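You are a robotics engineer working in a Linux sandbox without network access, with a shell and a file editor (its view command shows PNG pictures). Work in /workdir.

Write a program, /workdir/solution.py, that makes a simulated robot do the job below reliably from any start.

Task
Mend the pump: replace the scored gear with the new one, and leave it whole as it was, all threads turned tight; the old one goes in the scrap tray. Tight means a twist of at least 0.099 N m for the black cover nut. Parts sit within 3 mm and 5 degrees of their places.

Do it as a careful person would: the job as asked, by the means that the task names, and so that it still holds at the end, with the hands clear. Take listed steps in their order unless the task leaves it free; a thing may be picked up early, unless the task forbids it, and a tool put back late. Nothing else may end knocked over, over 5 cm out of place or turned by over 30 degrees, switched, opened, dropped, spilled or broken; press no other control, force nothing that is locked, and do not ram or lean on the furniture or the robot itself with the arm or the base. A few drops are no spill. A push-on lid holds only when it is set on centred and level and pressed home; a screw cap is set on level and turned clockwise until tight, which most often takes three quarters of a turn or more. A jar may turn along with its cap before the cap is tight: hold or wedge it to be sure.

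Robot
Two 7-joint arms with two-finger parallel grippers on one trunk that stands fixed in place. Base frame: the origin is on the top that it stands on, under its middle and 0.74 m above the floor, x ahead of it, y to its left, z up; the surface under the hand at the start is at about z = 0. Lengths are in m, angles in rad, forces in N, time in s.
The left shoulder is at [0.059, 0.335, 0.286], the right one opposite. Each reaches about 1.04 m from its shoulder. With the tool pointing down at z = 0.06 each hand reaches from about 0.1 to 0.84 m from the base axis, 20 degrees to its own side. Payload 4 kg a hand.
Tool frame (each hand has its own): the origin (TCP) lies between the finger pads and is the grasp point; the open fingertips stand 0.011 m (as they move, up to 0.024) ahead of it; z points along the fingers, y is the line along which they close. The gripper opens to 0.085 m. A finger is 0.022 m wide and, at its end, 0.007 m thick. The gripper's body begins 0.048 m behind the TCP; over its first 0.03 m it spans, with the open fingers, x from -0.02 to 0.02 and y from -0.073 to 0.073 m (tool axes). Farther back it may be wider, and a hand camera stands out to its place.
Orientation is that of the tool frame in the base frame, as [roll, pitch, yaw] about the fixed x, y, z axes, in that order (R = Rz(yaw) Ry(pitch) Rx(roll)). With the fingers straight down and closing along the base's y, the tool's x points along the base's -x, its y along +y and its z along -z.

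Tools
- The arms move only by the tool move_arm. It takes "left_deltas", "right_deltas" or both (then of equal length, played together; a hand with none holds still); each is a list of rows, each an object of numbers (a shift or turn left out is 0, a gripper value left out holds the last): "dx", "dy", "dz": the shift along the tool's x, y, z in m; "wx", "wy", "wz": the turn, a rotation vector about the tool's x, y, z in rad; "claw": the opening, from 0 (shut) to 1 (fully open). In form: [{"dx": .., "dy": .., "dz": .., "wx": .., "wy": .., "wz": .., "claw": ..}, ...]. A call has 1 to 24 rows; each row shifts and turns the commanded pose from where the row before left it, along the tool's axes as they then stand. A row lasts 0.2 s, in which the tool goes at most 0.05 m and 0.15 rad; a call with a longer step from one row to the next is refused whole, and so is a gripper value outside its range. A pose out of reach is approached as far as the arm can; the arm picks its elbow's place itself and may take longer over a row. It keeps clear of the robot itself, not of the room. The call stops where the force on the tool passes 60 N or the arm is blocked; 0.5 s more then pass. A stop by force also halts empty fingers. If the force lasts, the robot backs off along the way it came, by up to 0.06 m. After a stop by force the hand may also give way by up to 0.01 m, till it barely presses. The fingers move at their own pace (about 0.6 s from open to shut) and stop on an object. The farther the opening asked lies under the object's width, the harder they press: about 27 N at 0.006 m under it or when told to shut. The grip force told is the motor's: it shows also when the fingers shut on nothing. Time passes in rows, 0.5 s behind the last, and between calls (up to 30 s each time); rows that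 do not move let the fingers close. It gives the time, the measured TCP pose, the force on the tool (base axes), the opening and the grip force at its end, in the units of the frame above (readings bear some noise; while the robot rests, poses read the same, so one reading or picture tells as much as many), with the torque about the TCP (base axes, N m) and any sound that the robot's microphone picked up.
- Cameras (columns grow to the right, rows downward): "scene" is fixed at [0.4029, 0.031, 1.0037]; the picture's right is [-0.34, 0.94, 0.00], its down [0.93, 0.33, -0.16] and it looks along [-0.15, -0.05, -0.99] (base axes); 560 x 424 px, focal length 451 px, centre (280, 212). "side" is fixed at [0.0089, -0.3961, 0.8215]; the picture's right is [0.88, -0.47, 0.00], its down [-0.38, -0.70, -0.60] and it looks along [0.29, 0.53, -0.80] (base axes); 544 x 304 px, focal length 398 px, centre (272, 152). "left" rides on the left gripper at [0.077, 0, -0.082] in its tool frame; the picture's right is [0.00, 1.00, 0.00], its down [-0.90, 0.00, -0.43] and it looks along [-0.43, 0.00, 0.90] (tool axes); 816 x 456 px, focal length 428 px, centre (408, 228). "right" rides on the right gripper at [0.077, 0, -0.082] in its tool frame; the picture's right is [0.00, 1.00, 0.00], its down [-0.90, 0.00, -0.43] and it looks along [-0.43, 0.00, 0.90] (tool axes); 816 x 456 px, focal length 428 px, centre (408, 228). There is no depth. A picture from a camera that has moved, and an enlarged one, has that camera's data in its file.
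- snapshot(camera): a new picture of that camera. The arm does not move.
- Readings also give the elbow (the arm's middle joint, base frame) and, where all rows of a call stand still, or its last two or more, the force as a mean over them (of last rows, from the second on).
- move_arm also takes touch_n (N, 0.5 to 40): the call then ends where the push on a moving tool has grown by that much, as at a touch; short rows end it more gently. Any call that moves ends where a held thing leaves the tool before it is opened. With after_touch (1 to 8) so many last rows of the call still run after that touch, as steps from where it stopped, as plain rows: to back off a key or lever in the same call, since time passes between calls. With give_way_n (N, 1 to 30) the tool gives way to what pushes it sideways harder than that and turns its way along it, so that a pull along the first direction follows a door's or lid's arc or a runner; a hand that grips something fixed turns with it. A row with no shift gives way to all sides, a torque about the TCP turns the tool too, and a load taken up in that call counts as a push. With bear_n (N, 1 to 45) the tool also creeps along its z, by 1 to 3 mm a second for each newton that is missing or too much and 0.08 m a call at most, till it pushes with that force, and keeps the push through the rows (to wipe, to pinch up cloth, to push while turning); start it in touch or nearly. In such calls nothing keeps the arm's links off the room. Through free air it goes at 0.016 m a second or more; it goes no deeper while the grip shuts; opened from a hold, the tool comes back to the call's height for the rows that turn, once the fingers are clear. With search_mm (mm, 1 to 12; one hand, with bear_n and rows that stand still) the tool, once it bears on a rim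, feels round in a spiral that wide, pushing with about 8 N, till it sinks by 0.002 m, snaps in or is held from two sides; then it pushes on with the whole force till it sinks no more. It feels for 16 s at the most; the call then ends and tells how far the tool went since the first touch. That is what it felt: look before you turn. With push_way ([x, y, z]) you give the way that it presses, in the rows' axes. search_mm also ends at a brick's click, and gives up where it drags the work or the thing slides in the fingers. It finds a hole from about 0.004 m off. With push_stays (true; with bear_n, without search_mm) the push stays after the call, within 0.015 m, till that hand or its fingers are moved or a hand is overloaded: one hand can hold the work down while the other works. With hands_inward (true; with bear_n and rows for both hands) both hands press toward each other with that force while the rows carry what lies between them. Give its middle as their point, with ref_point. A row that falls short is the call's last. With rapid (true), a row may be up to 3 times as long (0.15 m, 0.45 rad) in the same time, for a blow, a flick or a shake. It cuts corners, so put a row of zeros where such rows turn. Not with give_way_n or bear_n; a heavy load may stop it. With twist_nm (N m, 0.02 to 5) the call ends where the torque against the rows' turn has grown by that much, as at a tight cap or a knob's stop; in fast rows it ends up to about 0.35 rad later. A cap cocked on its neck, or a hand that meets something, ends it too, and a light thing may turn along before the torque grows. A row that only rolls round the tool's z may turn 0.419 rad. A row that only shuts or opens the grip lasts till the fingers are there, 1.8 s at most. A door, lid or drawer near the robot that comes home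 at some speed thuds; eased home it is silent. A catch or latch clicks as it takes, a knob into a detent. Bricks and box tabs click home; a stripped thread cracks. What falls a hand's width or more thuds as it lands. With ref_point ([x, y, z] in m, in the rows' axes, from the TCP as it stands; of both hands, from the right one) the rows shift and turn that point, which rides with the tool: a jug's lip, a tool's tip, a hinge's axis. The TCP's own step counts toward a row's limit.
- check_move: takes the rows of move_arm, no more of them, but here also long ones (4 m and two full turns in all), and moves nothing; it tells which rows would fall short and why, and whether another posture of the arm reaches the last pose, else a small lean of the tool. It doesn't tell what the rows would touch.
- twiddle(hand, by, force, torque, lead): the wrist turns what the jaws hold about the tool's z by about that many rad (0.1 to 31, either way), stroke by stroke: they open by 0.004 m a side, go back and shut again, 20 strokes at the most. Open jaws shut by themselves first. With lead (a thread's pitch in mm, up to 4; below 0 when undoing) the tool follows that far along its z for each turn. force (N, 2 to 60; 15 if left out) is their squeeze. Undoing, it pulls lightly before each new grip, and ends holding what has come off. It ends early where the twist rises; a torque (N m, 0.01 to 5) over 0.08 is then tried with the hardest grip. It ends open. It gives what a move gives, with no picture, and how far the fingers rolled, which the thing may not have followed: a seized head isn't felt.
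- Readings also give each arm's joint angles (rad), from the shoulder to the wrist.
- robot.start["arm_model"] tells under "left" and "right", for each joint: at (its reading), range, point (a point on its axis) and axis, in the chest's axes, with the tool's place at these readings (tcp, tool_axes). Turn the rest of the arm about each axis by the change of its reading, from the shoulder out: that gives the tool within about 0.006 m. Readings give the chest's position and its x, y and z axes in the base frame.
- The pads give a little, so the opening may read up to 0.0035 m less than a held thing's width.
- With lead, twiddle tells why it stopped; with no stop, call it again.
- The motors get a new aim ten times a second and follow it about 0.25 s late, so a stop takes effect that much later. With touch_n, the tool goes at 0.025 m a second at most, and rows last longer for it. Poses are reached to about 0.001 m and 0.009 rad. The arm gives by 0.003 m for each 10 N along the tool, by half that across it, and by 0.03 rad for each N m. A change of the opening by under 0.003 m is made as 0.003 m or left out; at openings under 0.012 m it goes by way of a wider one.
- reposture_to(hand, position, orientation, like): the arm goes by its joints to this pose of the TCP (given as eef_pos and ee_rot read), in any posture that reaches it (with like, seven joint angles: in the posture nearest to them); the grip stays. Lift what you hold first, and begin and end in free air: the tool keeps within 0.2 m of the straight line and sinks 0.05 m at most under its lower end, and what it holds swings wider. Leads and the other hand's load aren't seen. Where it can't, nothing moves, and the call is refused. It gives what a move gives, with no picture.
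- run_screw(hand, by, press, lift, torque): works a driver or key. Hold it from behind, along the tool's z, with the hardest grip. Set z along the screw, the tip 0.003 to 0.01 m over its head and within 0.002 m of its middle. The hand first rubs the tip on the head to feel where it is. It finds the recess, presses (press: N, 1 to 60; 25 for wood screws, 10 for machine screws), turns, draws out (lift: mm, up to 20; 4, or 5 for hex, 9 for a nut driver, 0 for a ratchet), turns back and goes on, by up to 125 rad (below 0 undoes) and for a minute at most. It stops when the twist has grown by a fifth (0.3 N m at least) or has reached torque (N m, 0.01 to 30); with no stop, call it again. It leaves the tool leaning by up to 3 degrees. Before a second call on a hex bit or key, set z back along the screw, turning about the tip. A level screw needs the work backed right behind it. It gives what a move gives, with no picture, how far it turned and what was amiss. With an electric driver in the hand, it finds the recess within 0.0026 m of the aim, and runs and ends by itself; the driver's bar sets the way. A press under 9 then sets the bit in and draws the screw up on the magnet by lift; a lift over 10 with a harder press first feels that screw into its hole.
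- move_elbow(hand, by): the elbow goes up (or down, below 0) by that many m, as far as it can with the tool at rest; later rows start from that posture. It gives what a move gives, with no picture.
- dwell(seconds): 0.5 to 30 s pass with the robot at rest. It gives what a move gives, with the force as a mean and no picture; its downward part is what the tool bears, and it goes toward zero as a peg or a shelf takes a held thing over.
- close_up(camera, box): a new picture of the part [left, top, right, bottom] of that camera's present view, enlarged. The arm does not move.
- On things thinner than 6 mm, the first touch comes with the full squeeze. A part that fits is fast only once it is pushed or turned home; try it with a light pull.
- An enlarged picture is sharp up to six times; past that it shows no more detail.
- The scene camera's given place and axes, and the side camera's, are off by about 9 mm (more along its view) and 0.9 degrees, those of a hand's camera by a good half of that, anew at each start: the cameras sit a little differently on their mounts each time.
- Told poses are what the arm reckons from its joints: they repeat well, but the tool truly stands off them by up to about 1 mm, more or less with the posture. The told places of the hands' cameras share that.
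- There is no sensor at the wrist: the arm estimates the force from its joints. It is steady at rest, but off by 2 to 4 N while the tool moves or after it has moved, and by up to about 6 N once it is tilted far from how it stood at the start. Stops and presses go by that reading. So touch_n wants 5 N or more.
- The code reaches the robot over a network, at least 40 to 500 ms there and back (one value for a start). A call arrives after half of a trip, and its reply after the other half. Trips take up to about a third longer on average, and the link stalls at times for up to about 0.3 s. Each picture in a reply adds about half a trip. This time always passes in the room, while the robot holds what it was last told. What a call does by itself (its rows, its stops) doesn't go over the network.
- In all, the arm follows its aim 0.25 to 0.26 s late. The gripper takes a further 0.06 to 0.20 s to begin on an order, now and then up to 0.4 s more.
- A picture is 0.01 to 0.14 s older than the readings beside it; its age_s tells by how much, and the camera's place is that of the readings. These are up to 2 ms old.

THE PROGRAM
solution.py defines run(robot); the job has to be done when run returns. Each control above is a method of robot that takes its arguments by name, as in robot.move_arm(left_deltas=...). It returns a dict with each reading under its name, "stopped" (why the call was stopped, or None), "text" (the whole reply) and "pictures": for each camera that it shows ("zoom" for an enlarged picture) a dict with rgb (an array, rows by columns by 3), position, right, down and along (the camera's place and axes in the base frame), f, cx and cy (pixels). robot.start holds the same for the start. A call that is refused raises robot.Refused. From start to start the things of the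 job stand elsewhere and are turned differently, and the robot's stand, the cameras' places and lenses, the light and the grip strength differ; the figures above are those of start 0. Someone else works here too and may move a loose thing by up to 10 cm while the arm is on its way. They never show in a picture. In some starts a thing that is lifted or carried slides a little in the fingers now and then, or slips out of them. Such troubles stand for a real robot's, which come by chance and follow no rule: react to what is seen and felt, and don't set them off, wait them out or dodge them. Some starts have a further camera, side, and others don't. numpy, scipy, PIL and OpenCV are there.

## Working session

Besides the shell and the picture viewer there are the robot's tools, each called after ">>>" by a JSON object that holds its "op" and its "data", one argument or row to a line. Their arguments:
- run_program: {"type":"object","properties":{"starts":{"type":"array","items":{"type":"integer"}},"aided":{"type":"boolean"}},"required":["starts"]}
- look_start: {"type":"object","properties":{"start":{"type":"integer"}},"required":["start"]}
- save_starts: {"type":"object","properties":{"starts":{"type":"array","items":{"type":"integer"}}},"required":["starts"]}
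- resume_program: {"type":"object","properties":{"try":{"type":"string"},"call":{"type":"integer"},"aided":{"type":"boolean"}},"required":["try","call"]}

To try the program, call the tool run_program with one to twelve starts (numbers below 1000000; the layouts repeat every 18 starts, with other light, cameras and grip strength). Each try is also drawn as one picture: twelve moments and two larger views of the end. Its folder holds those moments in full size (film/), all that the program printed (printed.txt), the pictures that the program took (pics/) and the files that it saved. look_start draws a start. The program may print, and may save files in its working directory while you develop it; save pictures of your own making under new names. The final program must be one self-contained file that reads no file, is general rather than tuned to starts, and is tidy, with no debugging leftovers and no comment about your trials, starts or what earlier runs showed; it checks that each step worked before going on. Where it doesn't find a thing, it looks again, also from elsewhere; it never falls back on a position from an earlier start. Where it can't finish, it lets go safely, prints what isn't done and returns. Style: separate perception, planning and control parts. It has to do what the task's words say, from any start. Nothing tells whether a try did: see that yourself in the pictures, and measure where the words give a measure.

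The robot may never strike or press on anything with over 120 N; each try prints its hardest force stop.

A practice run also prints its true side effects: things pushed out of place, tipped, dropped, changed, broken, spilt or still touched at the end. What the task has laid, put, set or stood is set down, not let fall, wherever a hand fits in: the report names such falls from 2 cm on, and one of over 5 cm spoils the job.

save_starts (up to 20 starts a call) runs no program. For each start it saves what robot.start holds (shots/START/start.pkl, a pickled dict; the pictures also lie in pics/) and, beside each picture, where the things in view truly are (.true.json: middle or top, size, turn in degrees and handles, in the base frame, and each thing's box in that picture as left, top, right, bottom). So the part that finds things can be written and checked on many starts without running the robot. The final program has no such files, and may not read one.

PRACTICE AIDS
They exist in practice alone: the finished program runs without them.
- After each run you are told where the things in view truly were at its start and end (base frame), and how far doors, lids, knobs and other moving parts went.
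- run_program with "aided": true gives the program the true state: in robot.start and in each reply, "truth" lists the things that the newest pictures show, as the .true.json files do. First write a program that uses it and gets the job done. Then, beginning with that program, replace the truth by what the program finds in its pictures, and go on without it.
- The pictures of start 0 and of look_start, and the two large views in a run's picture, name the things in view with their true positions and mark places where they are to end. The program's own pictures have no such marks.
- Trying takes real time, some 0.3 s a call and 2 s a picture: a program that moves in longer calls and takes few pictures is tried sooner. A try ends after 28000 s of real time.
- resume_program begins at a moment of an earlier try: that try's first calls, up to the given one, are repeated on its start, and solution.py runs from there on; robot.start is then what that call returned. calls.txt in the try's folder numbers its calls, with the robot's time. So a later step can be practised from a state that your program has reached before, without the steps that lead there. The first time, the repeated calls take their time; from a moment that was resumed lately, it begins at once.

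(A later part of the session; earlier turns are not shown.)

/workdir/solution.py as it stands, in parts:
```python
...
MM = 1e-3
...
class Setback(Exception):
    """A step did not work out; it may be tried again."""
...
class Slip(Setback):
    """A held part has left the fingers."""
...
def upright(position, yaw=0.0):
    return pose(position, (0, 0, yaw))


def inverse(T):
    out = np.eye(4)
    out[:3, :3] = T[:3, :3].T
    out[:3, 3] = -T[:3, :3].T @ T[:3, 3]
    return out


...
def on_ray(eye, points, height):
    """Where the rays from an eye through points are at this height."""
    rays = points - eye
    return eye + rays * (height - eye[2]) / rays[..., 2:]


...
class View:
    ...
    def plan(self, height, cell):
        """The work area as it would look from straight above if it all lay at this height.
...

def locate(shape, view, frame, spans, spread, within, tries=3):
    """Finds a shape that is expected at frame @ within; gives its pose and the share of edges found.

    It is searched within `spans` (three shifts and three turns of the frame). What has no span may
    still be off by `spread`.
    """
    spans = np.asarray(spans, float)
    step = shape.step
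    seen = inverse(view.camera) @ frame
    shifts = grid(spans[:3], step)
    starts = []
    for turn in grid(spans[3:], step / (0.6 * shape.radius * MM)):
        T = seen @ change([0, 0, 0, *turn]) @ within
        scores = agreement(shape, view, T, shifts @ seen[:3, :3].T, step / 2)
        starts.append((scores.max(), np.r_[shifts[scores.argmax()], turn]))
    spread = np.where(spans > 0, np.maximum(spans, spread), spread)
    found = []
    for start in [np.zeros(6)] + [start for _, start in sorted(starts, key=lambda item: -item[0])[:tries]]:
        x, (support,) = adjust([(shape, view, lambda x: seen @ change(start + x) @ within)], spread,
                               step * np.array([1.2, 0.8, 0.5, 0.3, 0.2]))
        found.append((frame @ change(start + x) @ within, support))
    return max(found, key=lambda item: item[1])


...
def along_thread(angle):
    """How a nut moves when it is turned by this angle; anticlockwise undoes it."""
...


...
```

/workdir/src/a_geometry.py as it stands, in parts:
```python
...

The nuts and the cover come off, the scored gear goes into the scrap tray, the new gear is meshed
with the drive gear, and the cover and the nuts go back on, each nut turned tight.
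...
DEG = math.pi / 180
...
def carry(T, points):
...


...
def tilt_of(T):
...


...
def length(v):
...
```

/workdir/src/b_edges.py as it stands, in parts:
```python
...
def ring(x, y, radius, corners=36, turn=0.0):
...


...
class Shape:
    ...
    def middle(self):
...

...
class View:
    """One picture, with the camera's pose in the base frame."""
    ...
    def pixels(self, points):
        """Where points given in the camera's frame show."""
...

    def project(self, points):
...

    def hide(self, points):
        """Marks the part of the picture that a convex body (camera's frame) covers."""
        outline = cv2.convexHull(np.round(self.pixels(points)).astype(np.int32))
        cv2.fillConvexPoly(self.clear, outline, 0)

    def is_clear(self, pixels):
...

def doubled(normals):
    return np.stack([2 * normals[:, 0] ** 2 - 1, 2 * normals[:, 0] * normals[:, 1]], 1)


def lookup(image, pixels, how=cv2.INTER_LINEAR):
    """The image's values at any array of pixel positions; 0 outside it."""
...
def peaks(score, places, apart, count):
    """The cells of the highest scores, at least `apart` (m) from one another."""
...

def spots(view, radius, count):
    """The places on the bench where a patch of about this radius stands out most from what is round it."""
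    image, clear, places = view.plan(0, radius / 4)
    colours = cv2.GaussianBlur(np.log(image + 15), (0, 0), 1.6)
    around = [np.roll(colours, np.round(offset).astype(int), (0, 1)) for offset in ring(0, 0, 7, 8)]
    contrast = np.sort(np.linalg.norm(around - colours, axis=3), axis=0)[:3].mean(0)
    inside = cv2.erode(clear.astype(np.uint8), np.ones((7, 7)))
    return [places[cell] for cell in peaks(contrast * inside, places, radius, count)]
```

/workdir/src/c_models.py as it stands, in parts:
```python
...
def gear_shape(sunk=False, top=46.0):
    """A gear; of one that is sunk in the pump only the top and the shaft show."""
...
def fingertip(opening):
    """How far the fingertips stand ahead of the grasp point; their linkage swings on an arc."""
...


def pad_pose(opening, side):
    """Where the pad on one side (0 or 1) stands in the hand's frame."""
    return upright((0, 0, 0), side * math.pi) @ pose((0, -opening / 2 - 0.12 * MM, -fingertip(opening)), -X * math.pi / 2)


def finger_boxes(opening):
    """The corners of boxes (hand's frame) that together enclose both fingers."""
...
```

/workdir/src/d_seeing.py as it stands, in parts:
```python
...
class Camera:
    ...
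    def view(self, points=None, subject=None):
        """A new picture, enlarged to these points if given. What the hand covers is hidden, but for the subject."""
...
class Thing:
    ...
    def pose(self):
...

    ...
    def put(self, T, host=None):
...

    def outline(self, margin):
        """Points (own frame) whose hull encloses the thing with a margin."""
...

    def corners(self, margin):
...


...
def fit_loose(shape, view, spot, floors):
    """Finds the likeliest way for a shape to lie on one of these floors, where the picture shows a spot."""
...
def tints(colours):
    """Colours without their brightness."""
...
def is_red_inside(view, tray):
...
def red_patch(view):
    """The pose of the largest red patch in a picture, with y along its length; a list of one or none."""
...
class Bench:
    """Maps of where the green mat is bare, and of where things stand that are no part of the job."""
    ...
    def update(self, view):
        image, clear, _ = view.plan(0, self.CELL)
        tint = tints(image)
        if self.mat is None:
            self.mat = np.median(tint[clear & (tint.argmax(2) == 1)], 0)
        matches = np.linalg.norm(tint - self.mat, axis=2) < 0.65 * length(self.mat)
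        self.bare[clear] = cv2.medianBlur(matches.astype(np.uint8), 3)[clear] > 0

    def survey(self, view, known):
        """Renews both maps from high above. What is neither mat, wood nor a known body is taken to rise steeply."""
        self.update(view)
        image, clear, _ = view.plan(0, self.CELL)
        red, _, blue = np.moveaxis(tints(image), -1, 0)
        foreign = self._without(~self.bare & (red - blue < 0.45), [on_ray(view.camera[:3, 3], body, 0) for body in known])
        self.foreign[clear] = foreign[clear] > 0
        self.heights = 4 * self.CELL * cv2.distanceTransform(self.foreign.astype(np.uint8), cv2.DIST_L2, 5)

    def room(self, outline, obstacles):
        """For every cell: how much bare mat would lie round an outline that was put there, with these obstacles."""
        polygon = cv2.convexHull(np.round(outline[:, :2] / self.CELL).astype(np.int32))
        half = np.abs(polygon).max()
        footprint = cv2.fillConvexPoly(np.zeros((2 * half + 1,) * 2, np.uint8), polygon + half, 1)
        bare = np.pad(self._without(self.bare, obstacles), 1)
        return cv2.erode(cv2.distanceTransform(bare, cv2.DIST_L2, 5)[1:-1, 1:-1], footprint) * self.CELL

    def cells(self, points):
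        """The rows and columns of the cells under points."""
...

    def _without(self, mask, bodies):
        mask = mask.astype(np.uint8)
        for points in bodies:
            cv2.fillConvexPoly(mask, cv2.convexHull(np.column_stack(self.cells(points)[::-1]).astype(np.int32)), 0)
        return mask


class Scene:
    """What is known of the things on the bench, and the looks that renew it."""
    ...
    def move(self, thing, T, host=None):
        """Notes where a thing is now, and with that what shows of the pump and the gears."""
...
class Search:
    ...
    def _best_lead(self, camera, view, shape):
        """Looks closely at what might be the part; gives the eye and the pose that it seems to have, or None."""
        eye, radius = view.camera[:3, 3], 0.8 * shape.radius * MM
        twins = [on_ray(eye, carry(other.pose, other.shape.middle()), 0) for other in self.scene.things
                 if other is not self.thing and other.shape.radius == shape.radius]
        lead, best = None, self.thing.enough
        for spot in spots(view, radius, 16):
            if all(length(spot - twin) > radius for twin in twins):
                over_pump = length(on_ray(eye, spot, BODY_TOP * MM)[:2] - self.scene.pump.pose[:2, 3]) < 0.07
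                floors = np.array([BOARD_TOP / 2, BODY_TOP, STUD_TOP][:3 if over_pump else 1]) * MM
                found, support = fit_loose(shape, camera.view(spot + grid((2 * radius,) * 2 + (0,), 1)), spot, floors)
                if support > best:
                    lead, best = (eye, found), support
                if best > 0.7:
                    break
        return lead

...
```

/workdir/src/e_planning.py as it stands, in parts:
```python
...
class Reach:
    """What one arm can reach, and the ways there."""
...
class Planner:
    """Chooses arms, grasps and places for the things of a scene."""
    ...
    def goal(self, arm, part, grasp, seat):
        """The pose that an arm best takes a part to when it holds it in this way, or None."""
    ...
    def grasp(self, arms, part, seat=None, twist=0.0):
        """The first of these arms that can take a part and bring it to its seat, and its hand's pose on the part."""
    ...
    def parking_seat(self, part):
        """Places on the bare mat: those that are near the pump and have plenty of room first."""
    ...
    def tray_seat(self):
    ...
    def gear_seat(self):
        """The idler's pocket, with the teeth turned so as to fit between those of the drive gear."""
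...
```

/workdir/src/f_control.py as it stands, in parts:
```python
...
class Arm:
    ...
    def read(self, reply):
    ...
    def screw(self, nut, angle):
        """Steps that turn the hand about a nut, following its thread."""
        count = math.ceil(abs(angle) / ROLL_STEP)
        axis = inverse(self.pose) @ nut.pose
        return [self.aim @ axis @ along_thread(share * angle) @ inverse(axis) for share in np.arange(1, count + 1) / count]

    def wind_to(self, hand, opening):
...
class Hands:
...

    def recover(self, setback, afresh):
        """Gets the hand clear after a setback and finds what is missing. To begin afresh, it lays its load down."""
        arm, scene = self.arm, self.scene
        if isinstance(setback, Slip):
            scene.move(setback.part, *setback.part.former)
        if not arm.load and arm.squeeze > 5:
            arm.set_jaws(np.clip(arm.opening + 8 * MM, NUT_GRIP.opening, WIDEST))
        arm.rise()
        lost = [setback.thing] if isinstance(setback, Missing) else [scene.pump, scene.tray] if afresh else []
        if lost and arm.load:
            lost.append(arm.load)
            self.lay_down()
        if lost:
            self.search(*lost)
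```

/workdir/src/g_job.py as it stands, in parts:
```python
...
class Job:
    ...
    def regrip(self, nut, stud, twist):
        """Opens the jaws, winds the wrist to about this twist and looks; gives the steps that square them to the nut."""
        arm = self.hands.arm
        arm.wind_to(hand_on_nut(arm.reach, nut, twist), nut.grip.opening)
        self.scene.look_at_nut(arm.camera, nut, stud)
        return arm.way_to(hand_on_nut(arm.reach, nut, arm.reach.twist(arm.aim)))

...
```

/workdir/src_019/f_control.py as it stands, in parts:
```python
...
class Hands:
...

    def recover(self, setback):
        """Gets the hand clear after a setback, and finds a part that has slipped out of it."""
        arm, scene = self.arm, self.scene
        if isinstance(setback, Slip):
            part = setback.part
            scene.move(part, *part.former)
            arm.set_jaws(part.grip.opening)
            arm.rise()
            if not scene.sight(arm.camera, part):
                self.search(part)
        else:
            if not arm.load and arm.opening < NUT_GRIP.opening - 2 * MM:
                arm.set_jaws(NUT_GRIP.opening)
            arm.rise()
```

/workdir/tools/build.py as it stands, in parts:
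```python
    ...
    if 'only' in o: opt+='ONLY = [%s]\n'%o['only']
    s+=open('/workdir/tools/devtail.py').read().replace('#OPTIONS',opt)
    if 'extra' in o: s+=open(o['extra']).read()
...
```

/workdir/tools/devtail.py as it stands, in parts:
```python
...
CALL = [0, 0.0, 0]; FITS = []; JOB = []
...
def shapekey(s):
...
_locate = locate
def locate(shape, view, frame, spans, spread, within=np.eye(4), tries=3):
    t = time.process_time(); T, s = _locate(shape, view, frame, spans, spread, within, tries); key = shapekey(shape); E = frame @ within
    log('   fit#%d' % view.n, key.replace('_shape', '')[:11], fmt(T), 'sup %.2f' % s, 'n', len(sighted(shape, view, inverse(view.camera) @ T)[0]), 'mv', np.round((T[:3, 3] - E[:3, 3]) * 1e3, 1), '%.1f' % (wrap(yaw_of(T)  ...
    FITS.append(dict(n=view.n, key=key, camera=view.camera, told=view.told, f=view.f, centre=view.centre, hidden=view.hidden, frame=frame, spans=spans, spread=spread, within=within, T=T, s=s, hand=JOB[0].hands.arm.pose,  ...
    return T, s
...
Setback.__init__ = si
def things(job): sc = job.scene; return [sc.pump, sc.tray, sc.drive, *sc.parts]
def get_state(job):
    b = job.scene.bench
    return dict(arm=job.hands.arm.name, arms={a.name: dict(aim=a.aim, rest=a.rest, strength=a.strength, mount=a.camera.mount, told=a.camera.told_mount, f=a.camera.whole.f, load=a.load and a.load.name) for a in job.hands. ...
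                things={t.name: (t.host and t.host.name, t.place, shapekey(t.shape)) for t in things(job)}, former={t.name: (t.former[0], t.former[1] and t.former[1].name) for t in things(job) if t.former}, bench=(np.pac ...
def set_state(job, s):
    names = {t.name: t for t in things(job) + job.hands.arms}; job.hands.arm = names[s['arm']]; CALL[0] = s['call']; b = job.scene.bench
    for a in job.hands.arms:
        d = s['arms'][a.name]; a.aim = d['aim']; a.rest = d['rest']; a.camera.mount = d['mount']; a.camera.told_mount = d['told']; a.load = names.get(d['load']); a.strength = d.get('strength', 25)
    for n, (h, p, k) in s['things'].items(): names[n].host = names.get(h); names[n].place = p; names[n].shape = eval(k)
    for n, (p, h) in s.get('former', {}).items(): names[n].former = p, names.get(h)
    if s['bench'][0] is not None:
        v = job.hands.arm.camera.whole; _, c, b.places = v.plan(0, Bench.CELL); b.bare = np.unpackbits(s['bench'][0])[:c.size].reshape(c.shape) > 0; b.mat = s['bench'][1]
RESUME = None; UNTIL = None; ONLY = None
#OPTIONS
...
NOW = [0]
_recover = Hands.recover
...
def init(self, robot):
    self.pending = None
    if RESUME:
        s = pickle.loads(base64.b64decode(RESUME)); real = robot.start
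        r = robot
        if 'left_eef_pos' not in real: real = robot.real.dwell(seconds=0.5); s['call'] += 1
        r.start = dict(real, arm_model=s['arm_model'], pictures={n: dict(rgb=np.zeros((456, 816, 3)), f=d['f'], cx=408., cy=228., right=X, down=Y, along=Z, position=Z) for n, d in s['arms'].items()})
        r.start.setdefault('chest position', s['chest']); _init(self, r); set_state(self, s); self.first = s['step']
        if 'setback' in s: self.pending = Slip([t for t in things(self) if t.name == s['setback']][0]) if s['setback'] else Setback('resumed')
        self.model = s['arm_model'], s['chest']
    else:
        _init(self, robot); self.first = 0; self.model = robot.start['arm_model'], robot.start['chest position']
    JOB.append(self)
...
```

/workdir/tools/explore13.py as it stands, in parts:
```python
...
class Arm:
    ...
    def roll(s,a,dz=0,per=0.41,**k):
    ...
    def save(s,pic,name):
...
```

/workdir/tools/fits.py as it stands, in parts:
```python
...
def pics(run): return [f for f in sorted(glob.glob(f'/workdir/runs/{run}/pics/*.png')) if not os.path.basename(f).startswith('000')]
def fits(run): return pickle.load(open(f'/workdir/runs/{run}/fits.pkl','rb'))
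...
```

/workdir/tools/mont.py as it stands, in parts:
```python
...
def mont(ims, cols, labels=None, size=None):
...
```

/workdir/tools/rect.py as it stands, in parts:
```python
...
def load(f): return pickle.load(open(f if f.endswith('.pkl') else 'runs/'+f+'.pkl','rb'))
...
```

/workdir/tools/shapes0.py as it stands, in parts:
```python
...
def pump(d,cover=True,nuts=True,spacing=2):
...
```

```bash
cd /workdir && python - <<'E'
import re
def sub(f,a,b):
    s=open(f).read(); assert s.count(a)==1,(f,a,s.count(a)); open(f,'w').write(s.replace(a,b))
sub('src/c_models.py','''    return upright((0, 0, 0), side * math.pi) @ pose((0, -opening / 2 - 0.12 * MM, -fingertip(opening)), -X * math.pi / 2)
''','''    first = pose((0, -opening / 2 - 0.12 * MM, -fingertip(opening)), -X * math.pi / 2)
    return upright((0, 0, 0), side * math.pi) @ first
''')
sub('src/d_seeing.py','''        foreign = self._without(~self.bare & (red - blue < 0.45), [on_ray(view.camera[:3, 3], body, 0) for body in known])
''','''        covered = [on_ray(view.camera[:3, 3], body, 0) for body in known]
        foreign = self._without(~self.bare & (red - blue < 0.45), covered)
''')
sub('src/f_control.py','''        return [self.aim @ axis @ along_thread(share * angle) @ inverse(axis) for share in np.arange(1, count + 1) / count]
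''','''        return [self.aim @ axis @ along_thread(angle * k / count) @ inverse(axis) for k in range(1, count + 1)]
''')
sub('src/g_job.py','''Opens the jaws, winds the wrist to about this twist and looks; gives the steps that square them to the nut.''','''Opens the jaws, winds the wrist to about this twist and looks; gives steps that square them to the nut.''')
f='tools/devtail.py'
sub(f,'def locate(shape, view, frame, spans, spread, within=np.eye(4), tries=3):','def locate(shape, view, frame, spans, spread, within, tries=3):')
sub(f,"def things(job): sc = job.scene; return [sc.pump, sc.tray, sc.drive, *sc.parts]","def things(job): return list(job.scene.things)")
sub(f,"things={t.name: (t.host and t.host.name, t.place, shapekey(t.shape)) for t in things(job)}","things={t.name: (t.host and t.host.name, t.place, shapekey(t.shape), t.fallen) for t in things(job)}")
sub(f,"bench=(np.packbits(b.bare) if b.bare is not None else None, b.mat)","bench=(np.packbits(b.bare), b.mat, np.packbits(b.foreign))")
sub(f,"for n, (h, p, k) in s['things'].items(): names[n].host = names.get(h); names[n].place = p; names[n].shape = eval(k)","for n, (h, p, k, fa) in s['things'].items(): names[n].host = names.get(h); names[n].place = p; names[n].shape = eval(k); names[n].fallen = fa")
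sub(f,'''    if s['bench'][0] is not None:
        v = job.hands.arm.camera.whole; _, c, b.places = v.plan(0, Bench.CELL); b.bare = np.unpackbits(s['bench'][0])[:c.size].reshape(c.shape) > 0; b.mat = s['bench'][1]
''','''    b.bare, b.foreign = (np.unpackbits(s['bench'][k])[:b.bare.size].reshape(b.bare.shape) > 0 for k in (0, 2)); b.mat = s['bench'][1]
    b.heights = 4 * b.CELL * cv2.distanceTransform(b.foreign.astype(np.uint8), cv2.DIST_L2, 5)
''')
sub(f,'''def recover(self, setback):
    s = get_state(JOB[0]); s.update(step=NOW[0], arm_model=JOB[0].model[0], chest=JOB[0].model[1], setback=getattr(setback, 'part', None) and setback.part.name)
    pickle.dump(s, open('stateS%d.pkl' % CALL[0], 'wb')); return _recover(self, setback)''','''def recover(self, setback, afresh):
    kind = type(setback).__name__; who = getattr(setback, 'part', None) or getattr(setback, 'thing', None)
    s = get_state(JOB[0]); s.update(step=NOW[0], arm_model=JOB[0].model[0], chest=JOB[0].model[1], setback=(kind, who and who.name))
    if setback: pickle.dump(s, open('stateS%d.pkl' % CALL[0], 'wb'))
    return _recover(self, setback, afresh)''')
sub(f,'''self.pending = Slip([t for t in things(self) if t.name == s['setback']][0]) if s['setback'] else Setback('resumed')''','''self.pending = eval(s['setback'][0])(([t for t in things(self) if t.name == s['setback'][1]] + ['resumed'])[0])''')
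E
python tools/build.py final; awk 'length>120' solution.py | wc -l; python -m pyflakes solution.py 2>&1 | head; cat tools/mont.py; cat runs/019_start34/log.txt | sed -n 1,60p | cut -c1-200
```

```text
1742 lines
0
python3.13: No module named pyflakes
import sys, numpy as np
from PIL import Image, ImageDraw
def mont(ims, cols, labels=None, size=None):
    ims=[Image.open(i).convert('RGB') if isinstance(i,str) else (Image.fromarray(i) if isinstance(i,np.ndarray) else i) for i in ims]
    if size: ims=[i.resize(size,Image.LANCZOS) for i in ims]
    w=max(i.width for i in ims);h=max(i.height for i in ims)
    rows=(len(ims)+cols-1)//cols
    M=Image.new('RGB',(w*cols,h*rows))
    d=ImageDraw.Draw(M)
    for k,i in enumerate(ims):
        M.paste(i,((k%cols)*w,(k//cols)*h))
        if labels: d.text(((k%cols)*w+3,(k//cols)*h+3),str(labels[k]),fill=(255,255,0))
    return M
if __name__=='__main__':
    out=sys.argv[1];cols=int(sys.argv[2]);fs=sys.argv[3:]
    mont(fs,cols,[f.split('/')[-1] for f in fs]).save(out)
0 0s STEP 0 looking over the bench
1 2s   l move 8  (400.3 -57.7 420.7) y180.0 t0.1 err [0.3 0.1 0.7] [-2 -2  0] w 85.1 ff 0 F [ 1  0 -3] q [0.  2.3]  
2 10s   l repo 0  (419.9 399.9 440.0) y10.4 t0.3 err [ 19.9 457.7  20. ] [    1    -7 -2959] w 85.1 ff 0 F [ 1 -1 -2] q [0.1 0. ]  
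3 12s   r move 8  (399.9 -466.8 420.6) y179.9 t0.2 err [-0.1  0.   0.6] [ 1 -4  0] w 85.1 ff 0 F [0 1 0] q [ 1.4 -2.4]  
4 20s   r repo 0  (420.2 -466.8 440.4) y-20.4 t0.2 err [20.2  0.  20.4] [   6    0 2787] w 85.1 ff 0 F [ 0  1 -1] q [0. 0.]  
5 24s   r move 12  (339.7 -79.9 298.8) y42.5 t0.3 err [-0.3  0.1 -1.2] [-1 -5 -1] w 85.1 ff 0 F [-2  1  0] q [-0.5 -0.1]  
6 25s   r move 1  (339.9 -80.1 299.0) y42.5 t0.2 err [-0.1 -0.1 -1. ] [ 1 -3 -1] w 85.1 ff 0 F [-2  1  0] q [-0.5 -0.1]  
10 28s   r move 1  (339.9 -80.2 298.9) y42.5 t0.3 err [-0.1 -0.2 -1.1] [-1 -5 -1] w 20.5 ff 0 F [-2  1  0] q [-0.5 -0.1]  
11 28s MOUNT True [-2.43  0.07 -5.91] [-4.31 -5.44 -6.52]
12 31s   r move 12  (420.6 -467.5 439.6) y-20.2 t0.1 err [ 0.6 -0.7 -0.4] [ 1 -1  2] w 20.5 ff 0 F [0 2 0] q [0.1 0. ]  
13 34s   l move 10  (340.1 79.9 298.3) y-42.2 t0.4 err [ 0.1 -0.1 -1.7] [ 7 -1  7] w 85.1 ff 0 F [0 0 0] q [-0.4 -0.1]  
14 35s   l move 1  (340.2 80.1 298.4) y-42.7 t0.3 err [ 0.2  0.1 -1.6] [ 5 -2 -2] w 85.1 ff 0 F [0 0 0] q [-0.4 -0.1]  
18 38s   l move 1  (340.2 80.1 298.3) y-42.7 t0.4 err [ 0.2  0.1 -1.7] [ 7 -1 -2] w 20.0 ff 0 F [0 0 0] q [-0.4 -0.1]  
19 38s MOUNT True [ 3.11 -5.66 -0.27] [ 2.44 -0.81  6.2 ]
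20 44s   l move 22  (330.6 20.4 359.2) y-179.9 t25.8 err [ 0.6  0.4 -0.8] [-1  5  2] w 20.0 ff 0 F [ 0  0 -2] q [-0.8  2.1]  
21 44s   l move 1  (330.6 20.5 359.4) y-179.8 t25.7 err [ 0.6  0.5 -0.6] [1 3 3] w 20.0 ff 0 F [ 0  0 -2] q [-0.8  2.1]  
23 46s   l move 1  (330.6 20.5 359.2) y-179.8 t25.7 err [ 0.6  0.5 -0.8] [1 3 3] w 85.1 ff 0 F [ 0  0 -2] q [-0.8  2.1]  
25 46s    fit#11 pump(True) (223.7 -89.6 0.2) y0.0 t0.0 sup 0.93 n 736 mv [-0.   1.1  0.2] 0.0 TRUE [223. -89.  51.] -90.0 0
26 46s    fit#12 tray() (269.6 -281.5 0.0) y93.0 t0.0 sup 0.95 n 135 mv [ 0.2 -5.9  0. ] 0.4 
27 46s    fit#13 gear() (137.2 129.6 14.0) y20.8 t0.0 sup 0.83 n 854 mv [ 0.2 -0.   0. ] -0.1 TRUE [137. 130.  37.] -15.0 0
27 46s STEP 1 taking off nut 1
28 52s   l move 1  (330.6 20.5 359.2) y-179.9 t25.7 err [ 0.6  0.5 -0.8] [1 3 1] w 19.6 ff 0 F [ 0  0 -2] q [-0.8  2.1]  
29 55s   l move 8  (224.0 -38.3 146.6) y-180.0 t0.1 err [0.3 0.3 0.6] [2 0 0] w 19.6 ff 0 F [ 2 -1 -2] q [-0.7  1.6]  
30 57s   l move 0  (224.0 -38.3 145.8) y-180.0 t0.1 err [ 0.3  0.3 -0.2] [1 1 0] w 19.6 ff 0 F [ 0  0 -1] q [-0.2  1.9]  
31 57s    fit#14 pump(True) (223.1 -89.5 0.5) y-0.0 t0.1 sup 0.91 n 619 mv [-0.6  0.   0.3] -0.1 TRUE [223. -89.  51.] -90.0 0
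32 57s    fit#15 nut() (223.2 -38.5 76.8) y0.1 t0.0 sup 0.67 n 318 mv [-0.  -0.1  0. ] 0.1 TRUE [223. -38.  82.] -90.0 0
33 59s   l move 3  (223.9 -38.7 119.6) y-180.0 t0.1 err [ 0.7 -0.2  0.3] [2 1 0] w 19.6 ff 0 F [-2 -1 -2] q [-0.2  1.9]  
34 59s    fit#16 nut() (223.1 -38.6 76.8) y0.0 t0.0 sup 0.72 n 318 mv [-0.2 -0.1  0. ] -0.0 TRUE [223. -38.  82.] -90.0 0
35 61s   l move 4 tou 8 (223.1 -39.0 103.4) y-180.0 t0.1 err [ 0.  -0.4 -0.5] [2 1 0] w 19.6 ff 0 F [ 1 -1 -2] q [-0.2  1.8]  
36 62s   l move 3  (223.1 -39.0 103.4) y-180.0 t0.1 err [ 0.  -0.4 -0.5] [2 1 0] w 19.6 ff 0 F [ 1 -1 -2] q [-0.2  1.8]  
37 62s    fit#17 pump(True) (223.3 -89.8 0.3) y-0.0 t0.1 sup 0.74 n 520 mv [ 0.1 -0.3 -0.2] -0.0 TRUE [223. -89.  51.] -90.0 0
37 62s    fit#17 nut() (223.2 -38.7 76.6) y-0.4 t0.0 sup 0.81 n 318 mv [ 0.1  0.2 -0. ] -0.4 TRUE [223. -38.  82.] -90.0 0
37 62s    height 76.07
38 64s   l move 2  (223.7 -38.5 104.4) y179.7 t0.3 err [0.3 0.2 0.8] [-4 -4  2] w 12.8 ff 23 F [ 0  0 -2] q [-0.2  1.8]  
39 66s   l move 3  (223.6 -38.4 104.4) y-150.2 t0.2 err [0.4 0.2 0.7] [-2 -2  2] w 13.2 ff 23 F [ 0 -1 -2] q [-0.1  1.4]  
40 70s   l move 16  (223.5 -38.6 105.0) y59.9 t0.1 err [0.5 0.6 0.5] [-1 -6  4] w 13.2 ff 24 F [ 3 -2  1] q [ 1.  -1.5]  
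41 75s   l move 20  (223.1 -38.5 104.4) y179.6 t0.4 err [-0.3  0.2 -0.1] [-8  2  0] w 20.5 ff 0 F [-1 -1 -1] q [-0.2  1.9]  
42 75s    fit#18 pump(True) (222.9 -89.4 0.5) y-0.0 t0.3 sup 0.80 n 523 mv [-0.4  0.3  0.2] 0.0 TRUE [223. -89.  51.] -90.0 0
42 75s    fit#18 nut() (223.1 -38.3 77.6) y-120.3 t0.0 sup 0.78 n 319 mv [-0.1  0.  -0. ] 0.0 TRUE [223. -38.  83.] 150.0 0
42 75s    height 76.90
43 77s   l move 2  (223.1 -38.3 104.6) y179.7 t0.1 err [-0.1 -0.  -0.1] [2 1 0] w 12.8 ff 22 F [ 0 -4 -1] q [-0.2  1.8]  
44 81s   l move 18  (223.3 -38.1 105.1) y59.8 t0.2 err [-0.1  0.  -0.4] [5 1 3] w 12.8 ff 23 F [ 2 -2  1] q [ 1.  -1.5]  
45 86s   l move 20  (223.0 -38.2 104.4) y179.3 t0.3 err [-0.2  0.1 -1.1] [ 4  4 -7] w 20.5 ff 0 F [ 1  0 -2] q [-0.2  1.8]  
46 86s    fit#19 pump(True) (222.5 -89.2 0.4) y-0.1 t0.3 sup 0.82 n 524 mv [-0.7  0.1 -0.1] -0.1 TRUE [223. -89.  51.] -90.0 0
46 86s    fit#19 nut() (222.9 -38.2 78.3) y119.5 t0.0 sup 0.81 n 318 mv [-0.1 -0.  -0. ] -0.1 TRUE [223. -38.  83.] 30.0 0
46 86s    height 77.77
47 88s   l move 2  (223.0 -38.1 104.3) y179.4 t0.3 err [-0.   0.1 -1.1] [-2 -5 -2] w 12.8 ff 23 F [-1 -1 -1] q [-0.2  1.8]  
48 92s   l move 18  (223.2 -37.7 105.1) y59.4 t0.6 err [ 0.   0.6 -1.1] [-6 -2 -2] w 12.8 ff 23 F [ 2  2 -2] q [ 1.  -1.5]  
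49 98s   l move 20  (222.8 -37.7 104.7) y179.5 t0.1 err [-0.2  0.5 -1.5] [0 2 0] w 20.5 ff 0 F [ 0  0 -2] q [-0.2  1.9]  
50 98s    fit#20 pump(True) (222.6 -89.1 0.2) y0.0 t0.2 sup 0.82 n 532 mv [-0.4  0.1 -0.1] 0.1 TRUE [223. -89.  51.] -90.0 0
50 98s    fit#20 nut() (222.7 -38.0 79.0) y-1.1 t0.0 sup 0.85 n 318 mv [-0.2  0.  -0. ] -0.7 TRUE [223. -38.  84.] -91.0 0
50 98s    height 78.50
51 100s   l move 2  (223.1 -38.1 105.9) y179.1 t0.1 err [ 0.2 -0.1 -0.2] [-1  2  4] w 12.8 ff 22 F [-1 -2 -4] q [-0.2  1.9]  
52 104s   l move 18  (223.1 -38.2 106.8) y59.3 t0.4 err [ 0.7 -0.1 -0.1] [ 4 -1  7] w 12.8 ff 23 F [2 2 1] q [ 1.  -1.5]  
53 109s   l move 20  (222.3 -38.1 105.6) y178.5 t0.2 err [-0.6 -0.1 -1.3] [-2 -3 -7] w 20.5 ff 0 F [ 0  0 -4] q [-0.2  1.9]  
54 109s    fit#21 pump(True) (222.6 -89.4 0.3) y-0.0 t0.2 sup 0.79 n 527 mv [-0.3 -0.4  0.1] -0.0 TRUE [223. -89.  51.] -90.0 0
54 109s    fit#21 nut() (222.6 -38.3 79.9) y-121.0 t0.0 sup 0.85 n 319 mv [-0.2  0.  -0. ] 0.1 TRUE [223. -38.  85.] 149.0 0
54 109s    height 79.32
55 111s   l move 2  (222.4 -38.1 106.9) y178.6 t0.2 err [-0.4  0.2 -0.1] [-2 -3 -7] w 12.8 ff 23 F [-1  0 -3] q [-0.2  1.9]  
56 115s   l move 18  (223.4 -37.5 107.6) y59.2 t0.2 err [-0.3  0.8 -0.2] [-1 -2  4] w 12.8 ff 23 F [2 3 1] q [ 1.  -1.5]  
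```

```bash
cd /workdir/tools && cat > t12.py <<'E'
from fits import *
import json
class FakeArm:
    def __init__(s,start,name): s.reach=Reach(start,name); s.name=name
start=pickle.load(open('/workdir/shots/0/start.pkl','rb'))
def whole(run,n,camera,hidden=()):
    p=pics(run)[n-1];j=json.load(open(p[:-4]+'.json'));rgb=np.array(Image.open(p).convert('RGB'))
    return rgb,j
ims=[]
for st in range(27,37):
    run=f'019_start{st}';F=fits(run);s1=pickle.load(open(f'/workdir/runs/{run}/state1.pkl','rb'));d=s1['arms']['left']
    f0=F[0];sc=Scene();pl=Planner(sc)
    views=[]
    for n,op in ((10,.0853),(9,.02)):
        rgb=np.array(Image.open(pics(run)[n-1]).convert('RGB'))
        v=View(dict(rgb=rgb,f=d['f'],cx=408,cy=228),f0['camera'])
        for b in finger_boxes(op): v.hide(carry(inverse(d['mount']),b))
        views.append(v)
    T=s1['things']
    sc.pump.put(T['pump'][1]);sc.tray.put(T['scrap tray'][1]);sc.new_gear.put(T['new gear'][1])
    for v in views: sc.bench.survey(v,[t.corners(8*MM) for t in sc.things])
    v=views[0]
    t=time.time();sp=spots(v,0.8*22*MM,16);ts=time.time()-t
    g=on_ray(v.camera[:3,3],carry(sc.new_gear.pose,gear_shape().middle()),0)
    dd=[length(p-g) for p in sp];k=int(np.argmin(dd))
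    t=time.time();Tf,s=fit_loose(gear_shape(),v,sp[k],[7*MM]);tf=time.time()-t
    arms=[FakeArm(start,'left'),FakeArm(start,'right')]
    out=[]
    t=time.time()
    for part in (*sc.nuts,sc.cover):
        seat=pl.parking_seat(part)
        a,h=pl.grasp(arms,part,seat);G=pl.goal(a,part,inverse(part.pose)@h,seat);sc.move(part,G,None);out.append((a.name[0],len(seat.places),np.round(G[:2,3]*1e3).astype(int).tolist()))
    a,h=pl.grasp(arms,sc.old_gear,pl.tray_seat());out.append(('old',a.name[0],round(tilt_of(h)/DEG)))
    a,h=pl.grasp(arms,sc.new_gear,pl.gear_seat());out.append(('new',a.name[0],round(tilt_of(h)/DEG)))
    print(st,'rank',k,'d %.1f'%(dd[k]*1e3),'sup %.2f'%s,'tilt %.0f'%(tilt_of(Tf)/DEG),'t %.2f %.2f %.2f'%(ts,tf,time.time()-t),'red',is_red_inside(v,sc.tray.pose),[np.round((T[:2,3]-sc.tray.pose[:2,3])*1e3) for T in red_patch(v)],out)
    im=v.plan(0,3*MM)[0].astype('u1').copy();im[sc.bench.foreign]=(255,0,255);im[sc.bench.bare,1]=200
    for p in sc.parts:
        r,c=sc.bench.cells(p.corners(0));cv2.polylines(im,[cv2.convexHull(np.column_stack([c,r]).astype(np.int32))],True,(255,255,0))
    ims.append(im[::-1])
mont(ims,5,list(range(27,37))).save('/workdir/view/o.png')
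E
python t12.py
```

```text
27 rank 10 d 21.5 sup 0.44 tilt 92 t 0.04 1.07 0.82 red True [array([0., 2.])] [('l', 40, [418, -46]), ('l', 37, [202, -82]), ('l', 36, [436, -100]), ('l', 7, [436, 53]), ('old', 'l', 0), ('new', 'r', 0)]
28 rank 10 d 162.2 sup 0.33 tilt 92 t 0.04 1.09 0.92 red True [array([0., 4.])] [('l', 38, [415, -115]), ('l', 36, [202, -157]), ('l', 35, [448, 92]), ('l', 9, [436, -16]), ('old', 'l', 0), ('new', 'l', 0)]
29 rank 14 d 222.9 sup 0.29 tilt 120 t 0.03 1.01 0.74 red True [array([-1.,  6.])] [('l', 35, [208, -235]), ('l', 34, [346, -187]), ('l', 35, [379, 20]), ('l', 5, [364, -88]), ('old', 'l', 0), ('new', 'r', 0)]
30 rank 9 d 18.5 sup 0.47 tilt 89 t 0.04 0.97 0.84 red True [array([0., 1.])] [('l', 40, [418, -46]), ('l', 38, [202, -79]), ('l', 37, [406, 137]), ('l', 8, [436, 53]), ('old', 'l', 0), ('new', 'r', 0)]
31 rank 12 d 208.7 sup 0.18 tilt 120 t 0.04 1.09 0.96 red True [array([1., 4.])] [('l', 40, [415, -115]), ('l', 39, [451, 89]), ('l', 36, [406, 65]), ('l', 12, [436, -19]), ('old', 'l', 0), ('new', 'r', 0)]
32 rank 11 d 17.2 sup 0.46 tilt 97 t 0.04 1.11 0.87 red True [array([-0.,  2.])] [('l', 40, [217, -91]), ('l', 37, [439, -46]), ('l', 33, [406, 137]), ('l', 9, [436, 53]), ('old', 'l', 0), ('new', 'r', 0)]
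33 rank 11 d 208.8 sup 0.32 tilt 89 t 0.04 1.03 0.72 red True [array([-2.,  5.])] [('l', 36, [352, -187]), ('l', 34, [379, 20]), ('l', 32, [370, -241]), ('l', 7, [364, -88]), ('old', 'l', 0), ('new', 'r', 0)]
34 rank 3 d 252.8 sup 0.34 tilt 116 t 0.03 0.92 0.62 red True [array([-0.,  6.])] [('l', 33, [373, -190]), ('l', 31, [379, 17]), ('l', 28, [334, -7]), ('l', 5, [364, -91]), ('old', 'l', 0), ('new', 'r', 0)]
35 rank 10 d 175.2 sup 0.36 tilt 120 t 0.03 0.95 0.68 red True [array([-0.,  0.])] [('l', 40, [418, -46]), ('l', 39, [217, -91]), ('l', 36, [379, -79]), ('l', 6, [436, 53]), ('old', 'l', 0), ('new', 'r', 0)]
36 rank 15 d 20.6 sup 0.38 tilt 91 t 0.04 1.00 0.60 red True [array([-0.,  3.])] [('l', 34, [229, -91]), ('l', 31, [418, -46]), ('l', 29, [286, -82]), ('l', 5, [436, 53]), ('old', 'l', 0), ('new', 'r', 0)]
```

View /workdir/view/o.png

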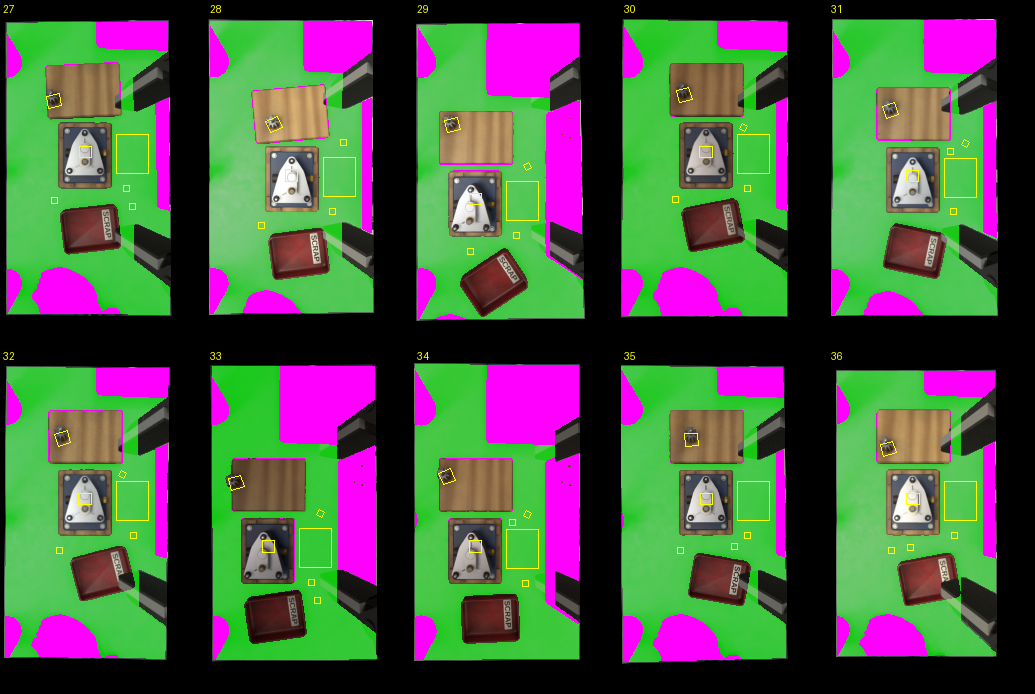

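```bash
cd /workdir/tools && cat > t13.py <<'E'
from fits import *
def first(st):
    run=f'019_start{st}';F=fits(run);s1=pickle.load(open(f'/workdir/runs/{run}/state1.pkl','rb'));d=s1['arms']['left']
    rgb=np.array(Image.open(pics(run)[9]).convert('RGB'))
    v=View(dict(rgb=rgb,f=d['f'],cx=408,cy=228),F[0]['camera'])
    for b in finger_boxes(.0853): v.hide(carry(inverse(d['mount']),b))
    return v,s1['things']
if __name__=='__main__':
  ims=[]
  for st in range(27,37):
    v,T=first(st);g=carry(T['new gear'][1],gear_shape().middle());p=v.project(g).astype(int)
    im=v.rgb.astype('u1')[max(0,p[1]-50):p[1]+50,max(0,p[0]-50):p[0]+50];ims.append(cv2.resize(im,(200,200),interpolation=cv2.INTER_CUBIC))
  mont(ims,5,list(range(27,37))).save('/workdir/view/o.png')
E
python t13.py
```

```text
(no output)
```

View /workdir/view/o.png

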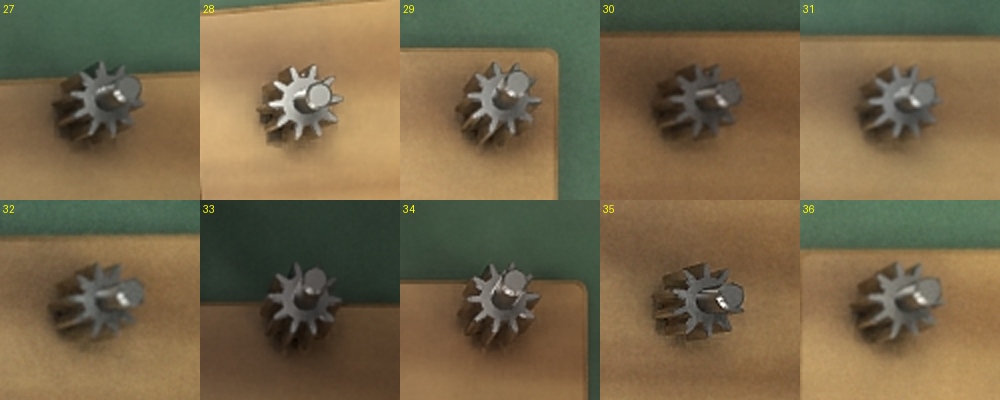

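```bash
cd /workdir && python - <<'E'
def sub(f,a,b):
    s=open(f).read(); assert s.count(a)==1,(f,a,s.count(a)); open(f,'w').write(s.replace(a,b))
s=open('src/b_edges.py').read()
i=s.index('def spots(')
s=s[:i]+'''def spots(view, radius, crowded):
    """The places on the bench where a patch of about this radius stands out most from what is round it.

    Those on the `crowded` bodies, where much stands out, come last.
    """
    image, clear, places = view.plan(0, radius / 4)
    colours = cv2.GaussianBlur(np.log(image + 15), (0, 0), 1.6)
    around = [np.roll(colours, np.round(offset).astype(int), (0, 1)) for offset in ring(0, 0, 7, 8)]
    contrast = np.sort(np.linalg.norm(around - colours, axis=3), axis=0)[:3].mean(0)
    contrast *= cv2.erode(clear.astype(np.uint8), np.ones((7, 7)))
    crowd = view.shows_in(crowded, places)
    return [places[cell] for region in (~crowd, crowd) for cell in peaks(contrast * region, places, radius, 10)]
'''
open('src/b_edges.py','w').write(s)
sub('src/b_edges.py','''        outline = cv2.convexHull(np.round(self.pixels(points)).astype(np.int32))
        cv2.fillConvexPoly(self.clear, outline, 0)
''','''        fill(self.clear, self.pixels(points), 0)

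    def shows_in(self, bodies, places):
        """Which of these places show within the outline of a convex body."""
        mask = np.zeros_like(self.clear)
        for points in bodies:
            fill(mask, self.project(points), 1)
        return lookup(mask, self.project(places), cv2.INTER_NEAREST) > 0
''')
sub('src/b_edges.py','''def doubled(normals):''','''def fill(image, pixels, value):
    """Paints the hull of some pixel positions."""
    return cv2.fillConvexPoly(image, cv2.convexHull(np.round(pixels).astype(np.int32)), value)


def doubled(normals):''')
f='src/d_seeing.py'
sub(f,'''        image, clear, _ = view.plan(0, self.CELL)
        red, _, blue = np.moveaxis(tints(image), -1, 0)
        covered = [on_ray(view.camera[:3, 3], body, 0) for body in known]
        foreign = self._without(~self.bare & (red - blue < 0.45), covered)
        self.foreign[clear] = foreign[clear] > 0
''','''        image, clear, _ = view.plan(0, self.CELL)
        red, _, blue = np.moveaxis(tints(image), -1, 0)
        self.foreign[clear] = (~self.bare & (red - blue < 0.45) & ~view.shows_in(known, self.places))[clear]
''')
sub(f,'''        polygon = cv2.convexHull(np.round(outline[:, :2] / self.CELL).astype(np.int32))
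        half = np.abs(polygon).max()
        footprint = cv2.fillConvexPoly(np.zeros((2 * half + 1,) * 2, np.uint8), polygon + half, 1)
        bare = np.pad(self._without(self.bare, obstacles), 1)
        return cv2.erode(cv2.distanceTransform(bare, cv2.DIST_L2, 5)[1:-1, 1:-1], footprint) * self.CELL
''','''        half = math.ceil(np.abs(outline[:, :2]).max() / self.CELL)
        footprint = fill(np.zeros((2 * half + 1,) * 2, np.uint8), outline[:, :2] / self.CELL + half, 1)
        bare = self.bare.astype(np.uint8)
        for points in obstacles:
            fill(bare, np.column_stack(self.cells(points)[::-1]), 0)
        room = cv2.distanceTransform(np.pad(bare, 1), cv2.DIST_L2, 5)[1:-1, 1:-1]
        return cv2.erode(room, footprint) * self.CELL
''')
sub(f,'''
    def _without(self, mask, bodies):
        mask = mask.astype(np.uint8)
        for points in bodies:
            cv2.fillConvexPoly(mask, cv2.convexHull(np.column_stack(self.cells(points)[::-1]).astype(np.int32)), 0)
        return mask
''','')
sub(f,'''        for spot in spots(view, radius, 16):''','''        for spot in spots(view, radius, [self.scene.pump.corners(0), self.scene.tray.corners(0)]):''')
E
cd tools; sed -i 's/spots(v,0.8\*22\*MM,16)/spots(v,0.8*22*MM,[sc.pump.corners(0),sc.tray.corners(0)])/' t12.py; python t12.py | cut -c1-170; grep -n "^2[3-4][0-9] " ../runs/019_start34/log.txt | cut -c1-150 | sed -n 4,34p
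```

```text
27 rank 4 d 21.5 sup 0.44 tilt 92 t 0.05 1.09 0.82 red True [array([0., 2.])] [('l', 40, [418, -46]), ('l', 37, [202, -82]), ('l', 36, [436, -100]), ('l', 7, [436, 53]), 
28 rank 9 d 20.0 sup 0.38 tilt 103 t 0.05 1.04 0.90 red True [array([0., 4.])] [('l', 38, [415, -115]), ('l', 36, [202, -157]), ('l', 35, [448, 92]), ('l', 9, [436, -16])
29 rank 16 d 222.9 sup 0.29 tilt 120 t 0.05 1.06 0.77 red True [array([-1.,  6.])] [('l', 35, [208, -235]), ('l', 34, [346, -187]), ('l', 35, [379, 20]), ('l', 5, [364, -
30 rank 3 d 18.5 sup 0.47 tilt 89 t 0.04 1.05 0.81 red True [array([0., 1.])] [('l', 40, [418, -46]), ('l', 38, [202, -79]), ('l', 37, [406, 137]), ('l', 8, [436, 53]), (
31 rank 6 d 208.7 sup 0.18 tilt 120 t 0.05 1.09 1.01 red True [array([1., 4.])] [('l', 40, [415, -115]), ('l', 39, [451, 89]), ('l', 36, [406, 65]), ('l', 12, [436, -19])
32 rank 5 d 17.2 sup 0.46 tilt 97 t 0.05 1.01 0.88 red True [array([-0.,  2.])] [('l', 40, [217, -91]), ('l', 37, [439, -46]), ('l', 33, [406, 137]), ('l', 9, [436, 53]),
33 rank 15 d 208.8 sup 0.32 tilt 89 t 0.05 1.04 0.73 red True [array([-2.,  5.])] [('l', 36, [352, -187]), ('l', 34, [379, 20]), ('l', 32, [370, -241]), ('l', 7, [364, -8
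34 rank 19 d 214.1 sup 0.31 tilt 90 t 0.05 1.04 0.65 red True [array([-0.,  6.])] [('l', 33, [373, -190]), ('l', 31, [379, 17]), ('l', 28, [334, -7]), ('l', 5, [364, -91]
35 rank 8 d 17.1 sup 0.49 tilt 2 t 0.04 0.98 0.74 red True [array([-0.,  0.])] [('l', 40, [418, -46]), ('l', 39, [217, -91]), ('l', 36, [379, -79]), ('l', 6, [436, 53]), 
36 rank 9 d 20.6 sup 0.38 tilt 91 t 0.04 1.14 0.66 red True [array([-0.,  3.])] [('l', 34, [229, -91]), ('l', 31, [418, -46]), ('l', 29, [286, -82]), ('l', 5, [436, 53]),
275:234 486s SETBACK the place for the nut 3 does not stay in sight
276:234 486s STEP 3 taking off nut 3
277:236 488s   l move 2  (332.2 -7.3 147.7) y-60.0 t1.4 err [ 0.9  0.2 -0. ] [-3  0  1] w 12.8 ff 23 F [ 0  0 -2] q [0.5 0.4]  
278:237 488s    fit#87 nut() (331.9 -6.9 121.2) y120.1 t0.2 sup 0.73 n 220 mv [ 0. -0. -0.] -0.1 TRUE [331.  -7. 126.] 30.0 1
279:239 490s   l move 2  (337.4 -13.6 147.4) y-60.0 t1.5 err [ 0.1 -0.1 -0.3] [-3  1  0] w 12.8 ff 22 F [ 0  0 -1] q [0.5 0.4]  
280:240 490s    fit#89 nut() (337.0 -13.0 120.8) y120.1 t1.0 sup 0.75 n 220 mv [-0.1  0.1 -0.1] 0.0 TRUE [337. -13. 126.] 30.0 1
281:242 493s   l move 5  (333.4 -169.6 147.6) y-60.1 t0.6 err [-0.7 -0.4 -0. ] [ 2  0 -1] w 12.8 ff 23 F [2 1 0] q [0.5 0.2]  
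282:243 493s    fit#91 nut() (333.3 -169.4 121.0) y119.8 t0.1 sup 0.74 n 220 mv [ 0. -0. -0.] -0.2 TRUE [ 333. -169.  126.] 30.0 1
283:245 496s   l move 6  (331.1 -6.3 147.3) y-60.1 t0.7 err [-0.   0.9 -0.4] [ 1  0 -4] w 12.8 ff 23 F [ 0 -1 -1] q [0.5 0.4]  
284:246 496s    fit#93 nut() (331.1 -6.1 120.8) y119.9 t0.9 sup 0.70 n 220 mv [ 0.1 -0.1  0.1] 0.0 TRUE [331.  -6. 126.] 30.0 1
285:248 499s   l move 2  (336.6 -14.0 147.2) y-59.6 t1.7 err [-0.7 -0.5 -0.5] [ 4 -1  5] w 12.8 ff 23 F [0 0 0] q [0.5 0.4]  
286:249 499s    fit#95 nut() (336.4 -13.4 120.7) y120.5 t0.2 sup 0.73 n 220 mv [-0. -0.  0.] 0.1 TRUE [336. -13. 126.] 30.0 2
```

```bash
cd /workdir/tools && cat > t14.py <<'E'
from t13 import *
ims=[]
for st in (27,29,31,34):
    v,T=first(st);radius=0.8*22*MM
    image, clear, places = v.plan(0, radius / 4)
    colours = cv2.GaussianBlur(np.log(image + 15), (0, 0), 1.6)
    around = [np.roll(colours, np.round(offset).astype(int), (0, 1)) for offset in ring(0, 0, 7, 8)]
    contrast = np.sort(np.linalg.norm(around - colours, axis=3), axis=0)[:3].mean(0)
    ims+=[image.astype('u1')[::-1],np.dstack([np.clip(contrast*200,0,255).astype('u1')]*3)[::-1]]
mont(ims,8).resize((141*8,237),Image.NEAREST).save('/workdir/view/o.png')
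E
python t14.py
```

```text
(no output)
```

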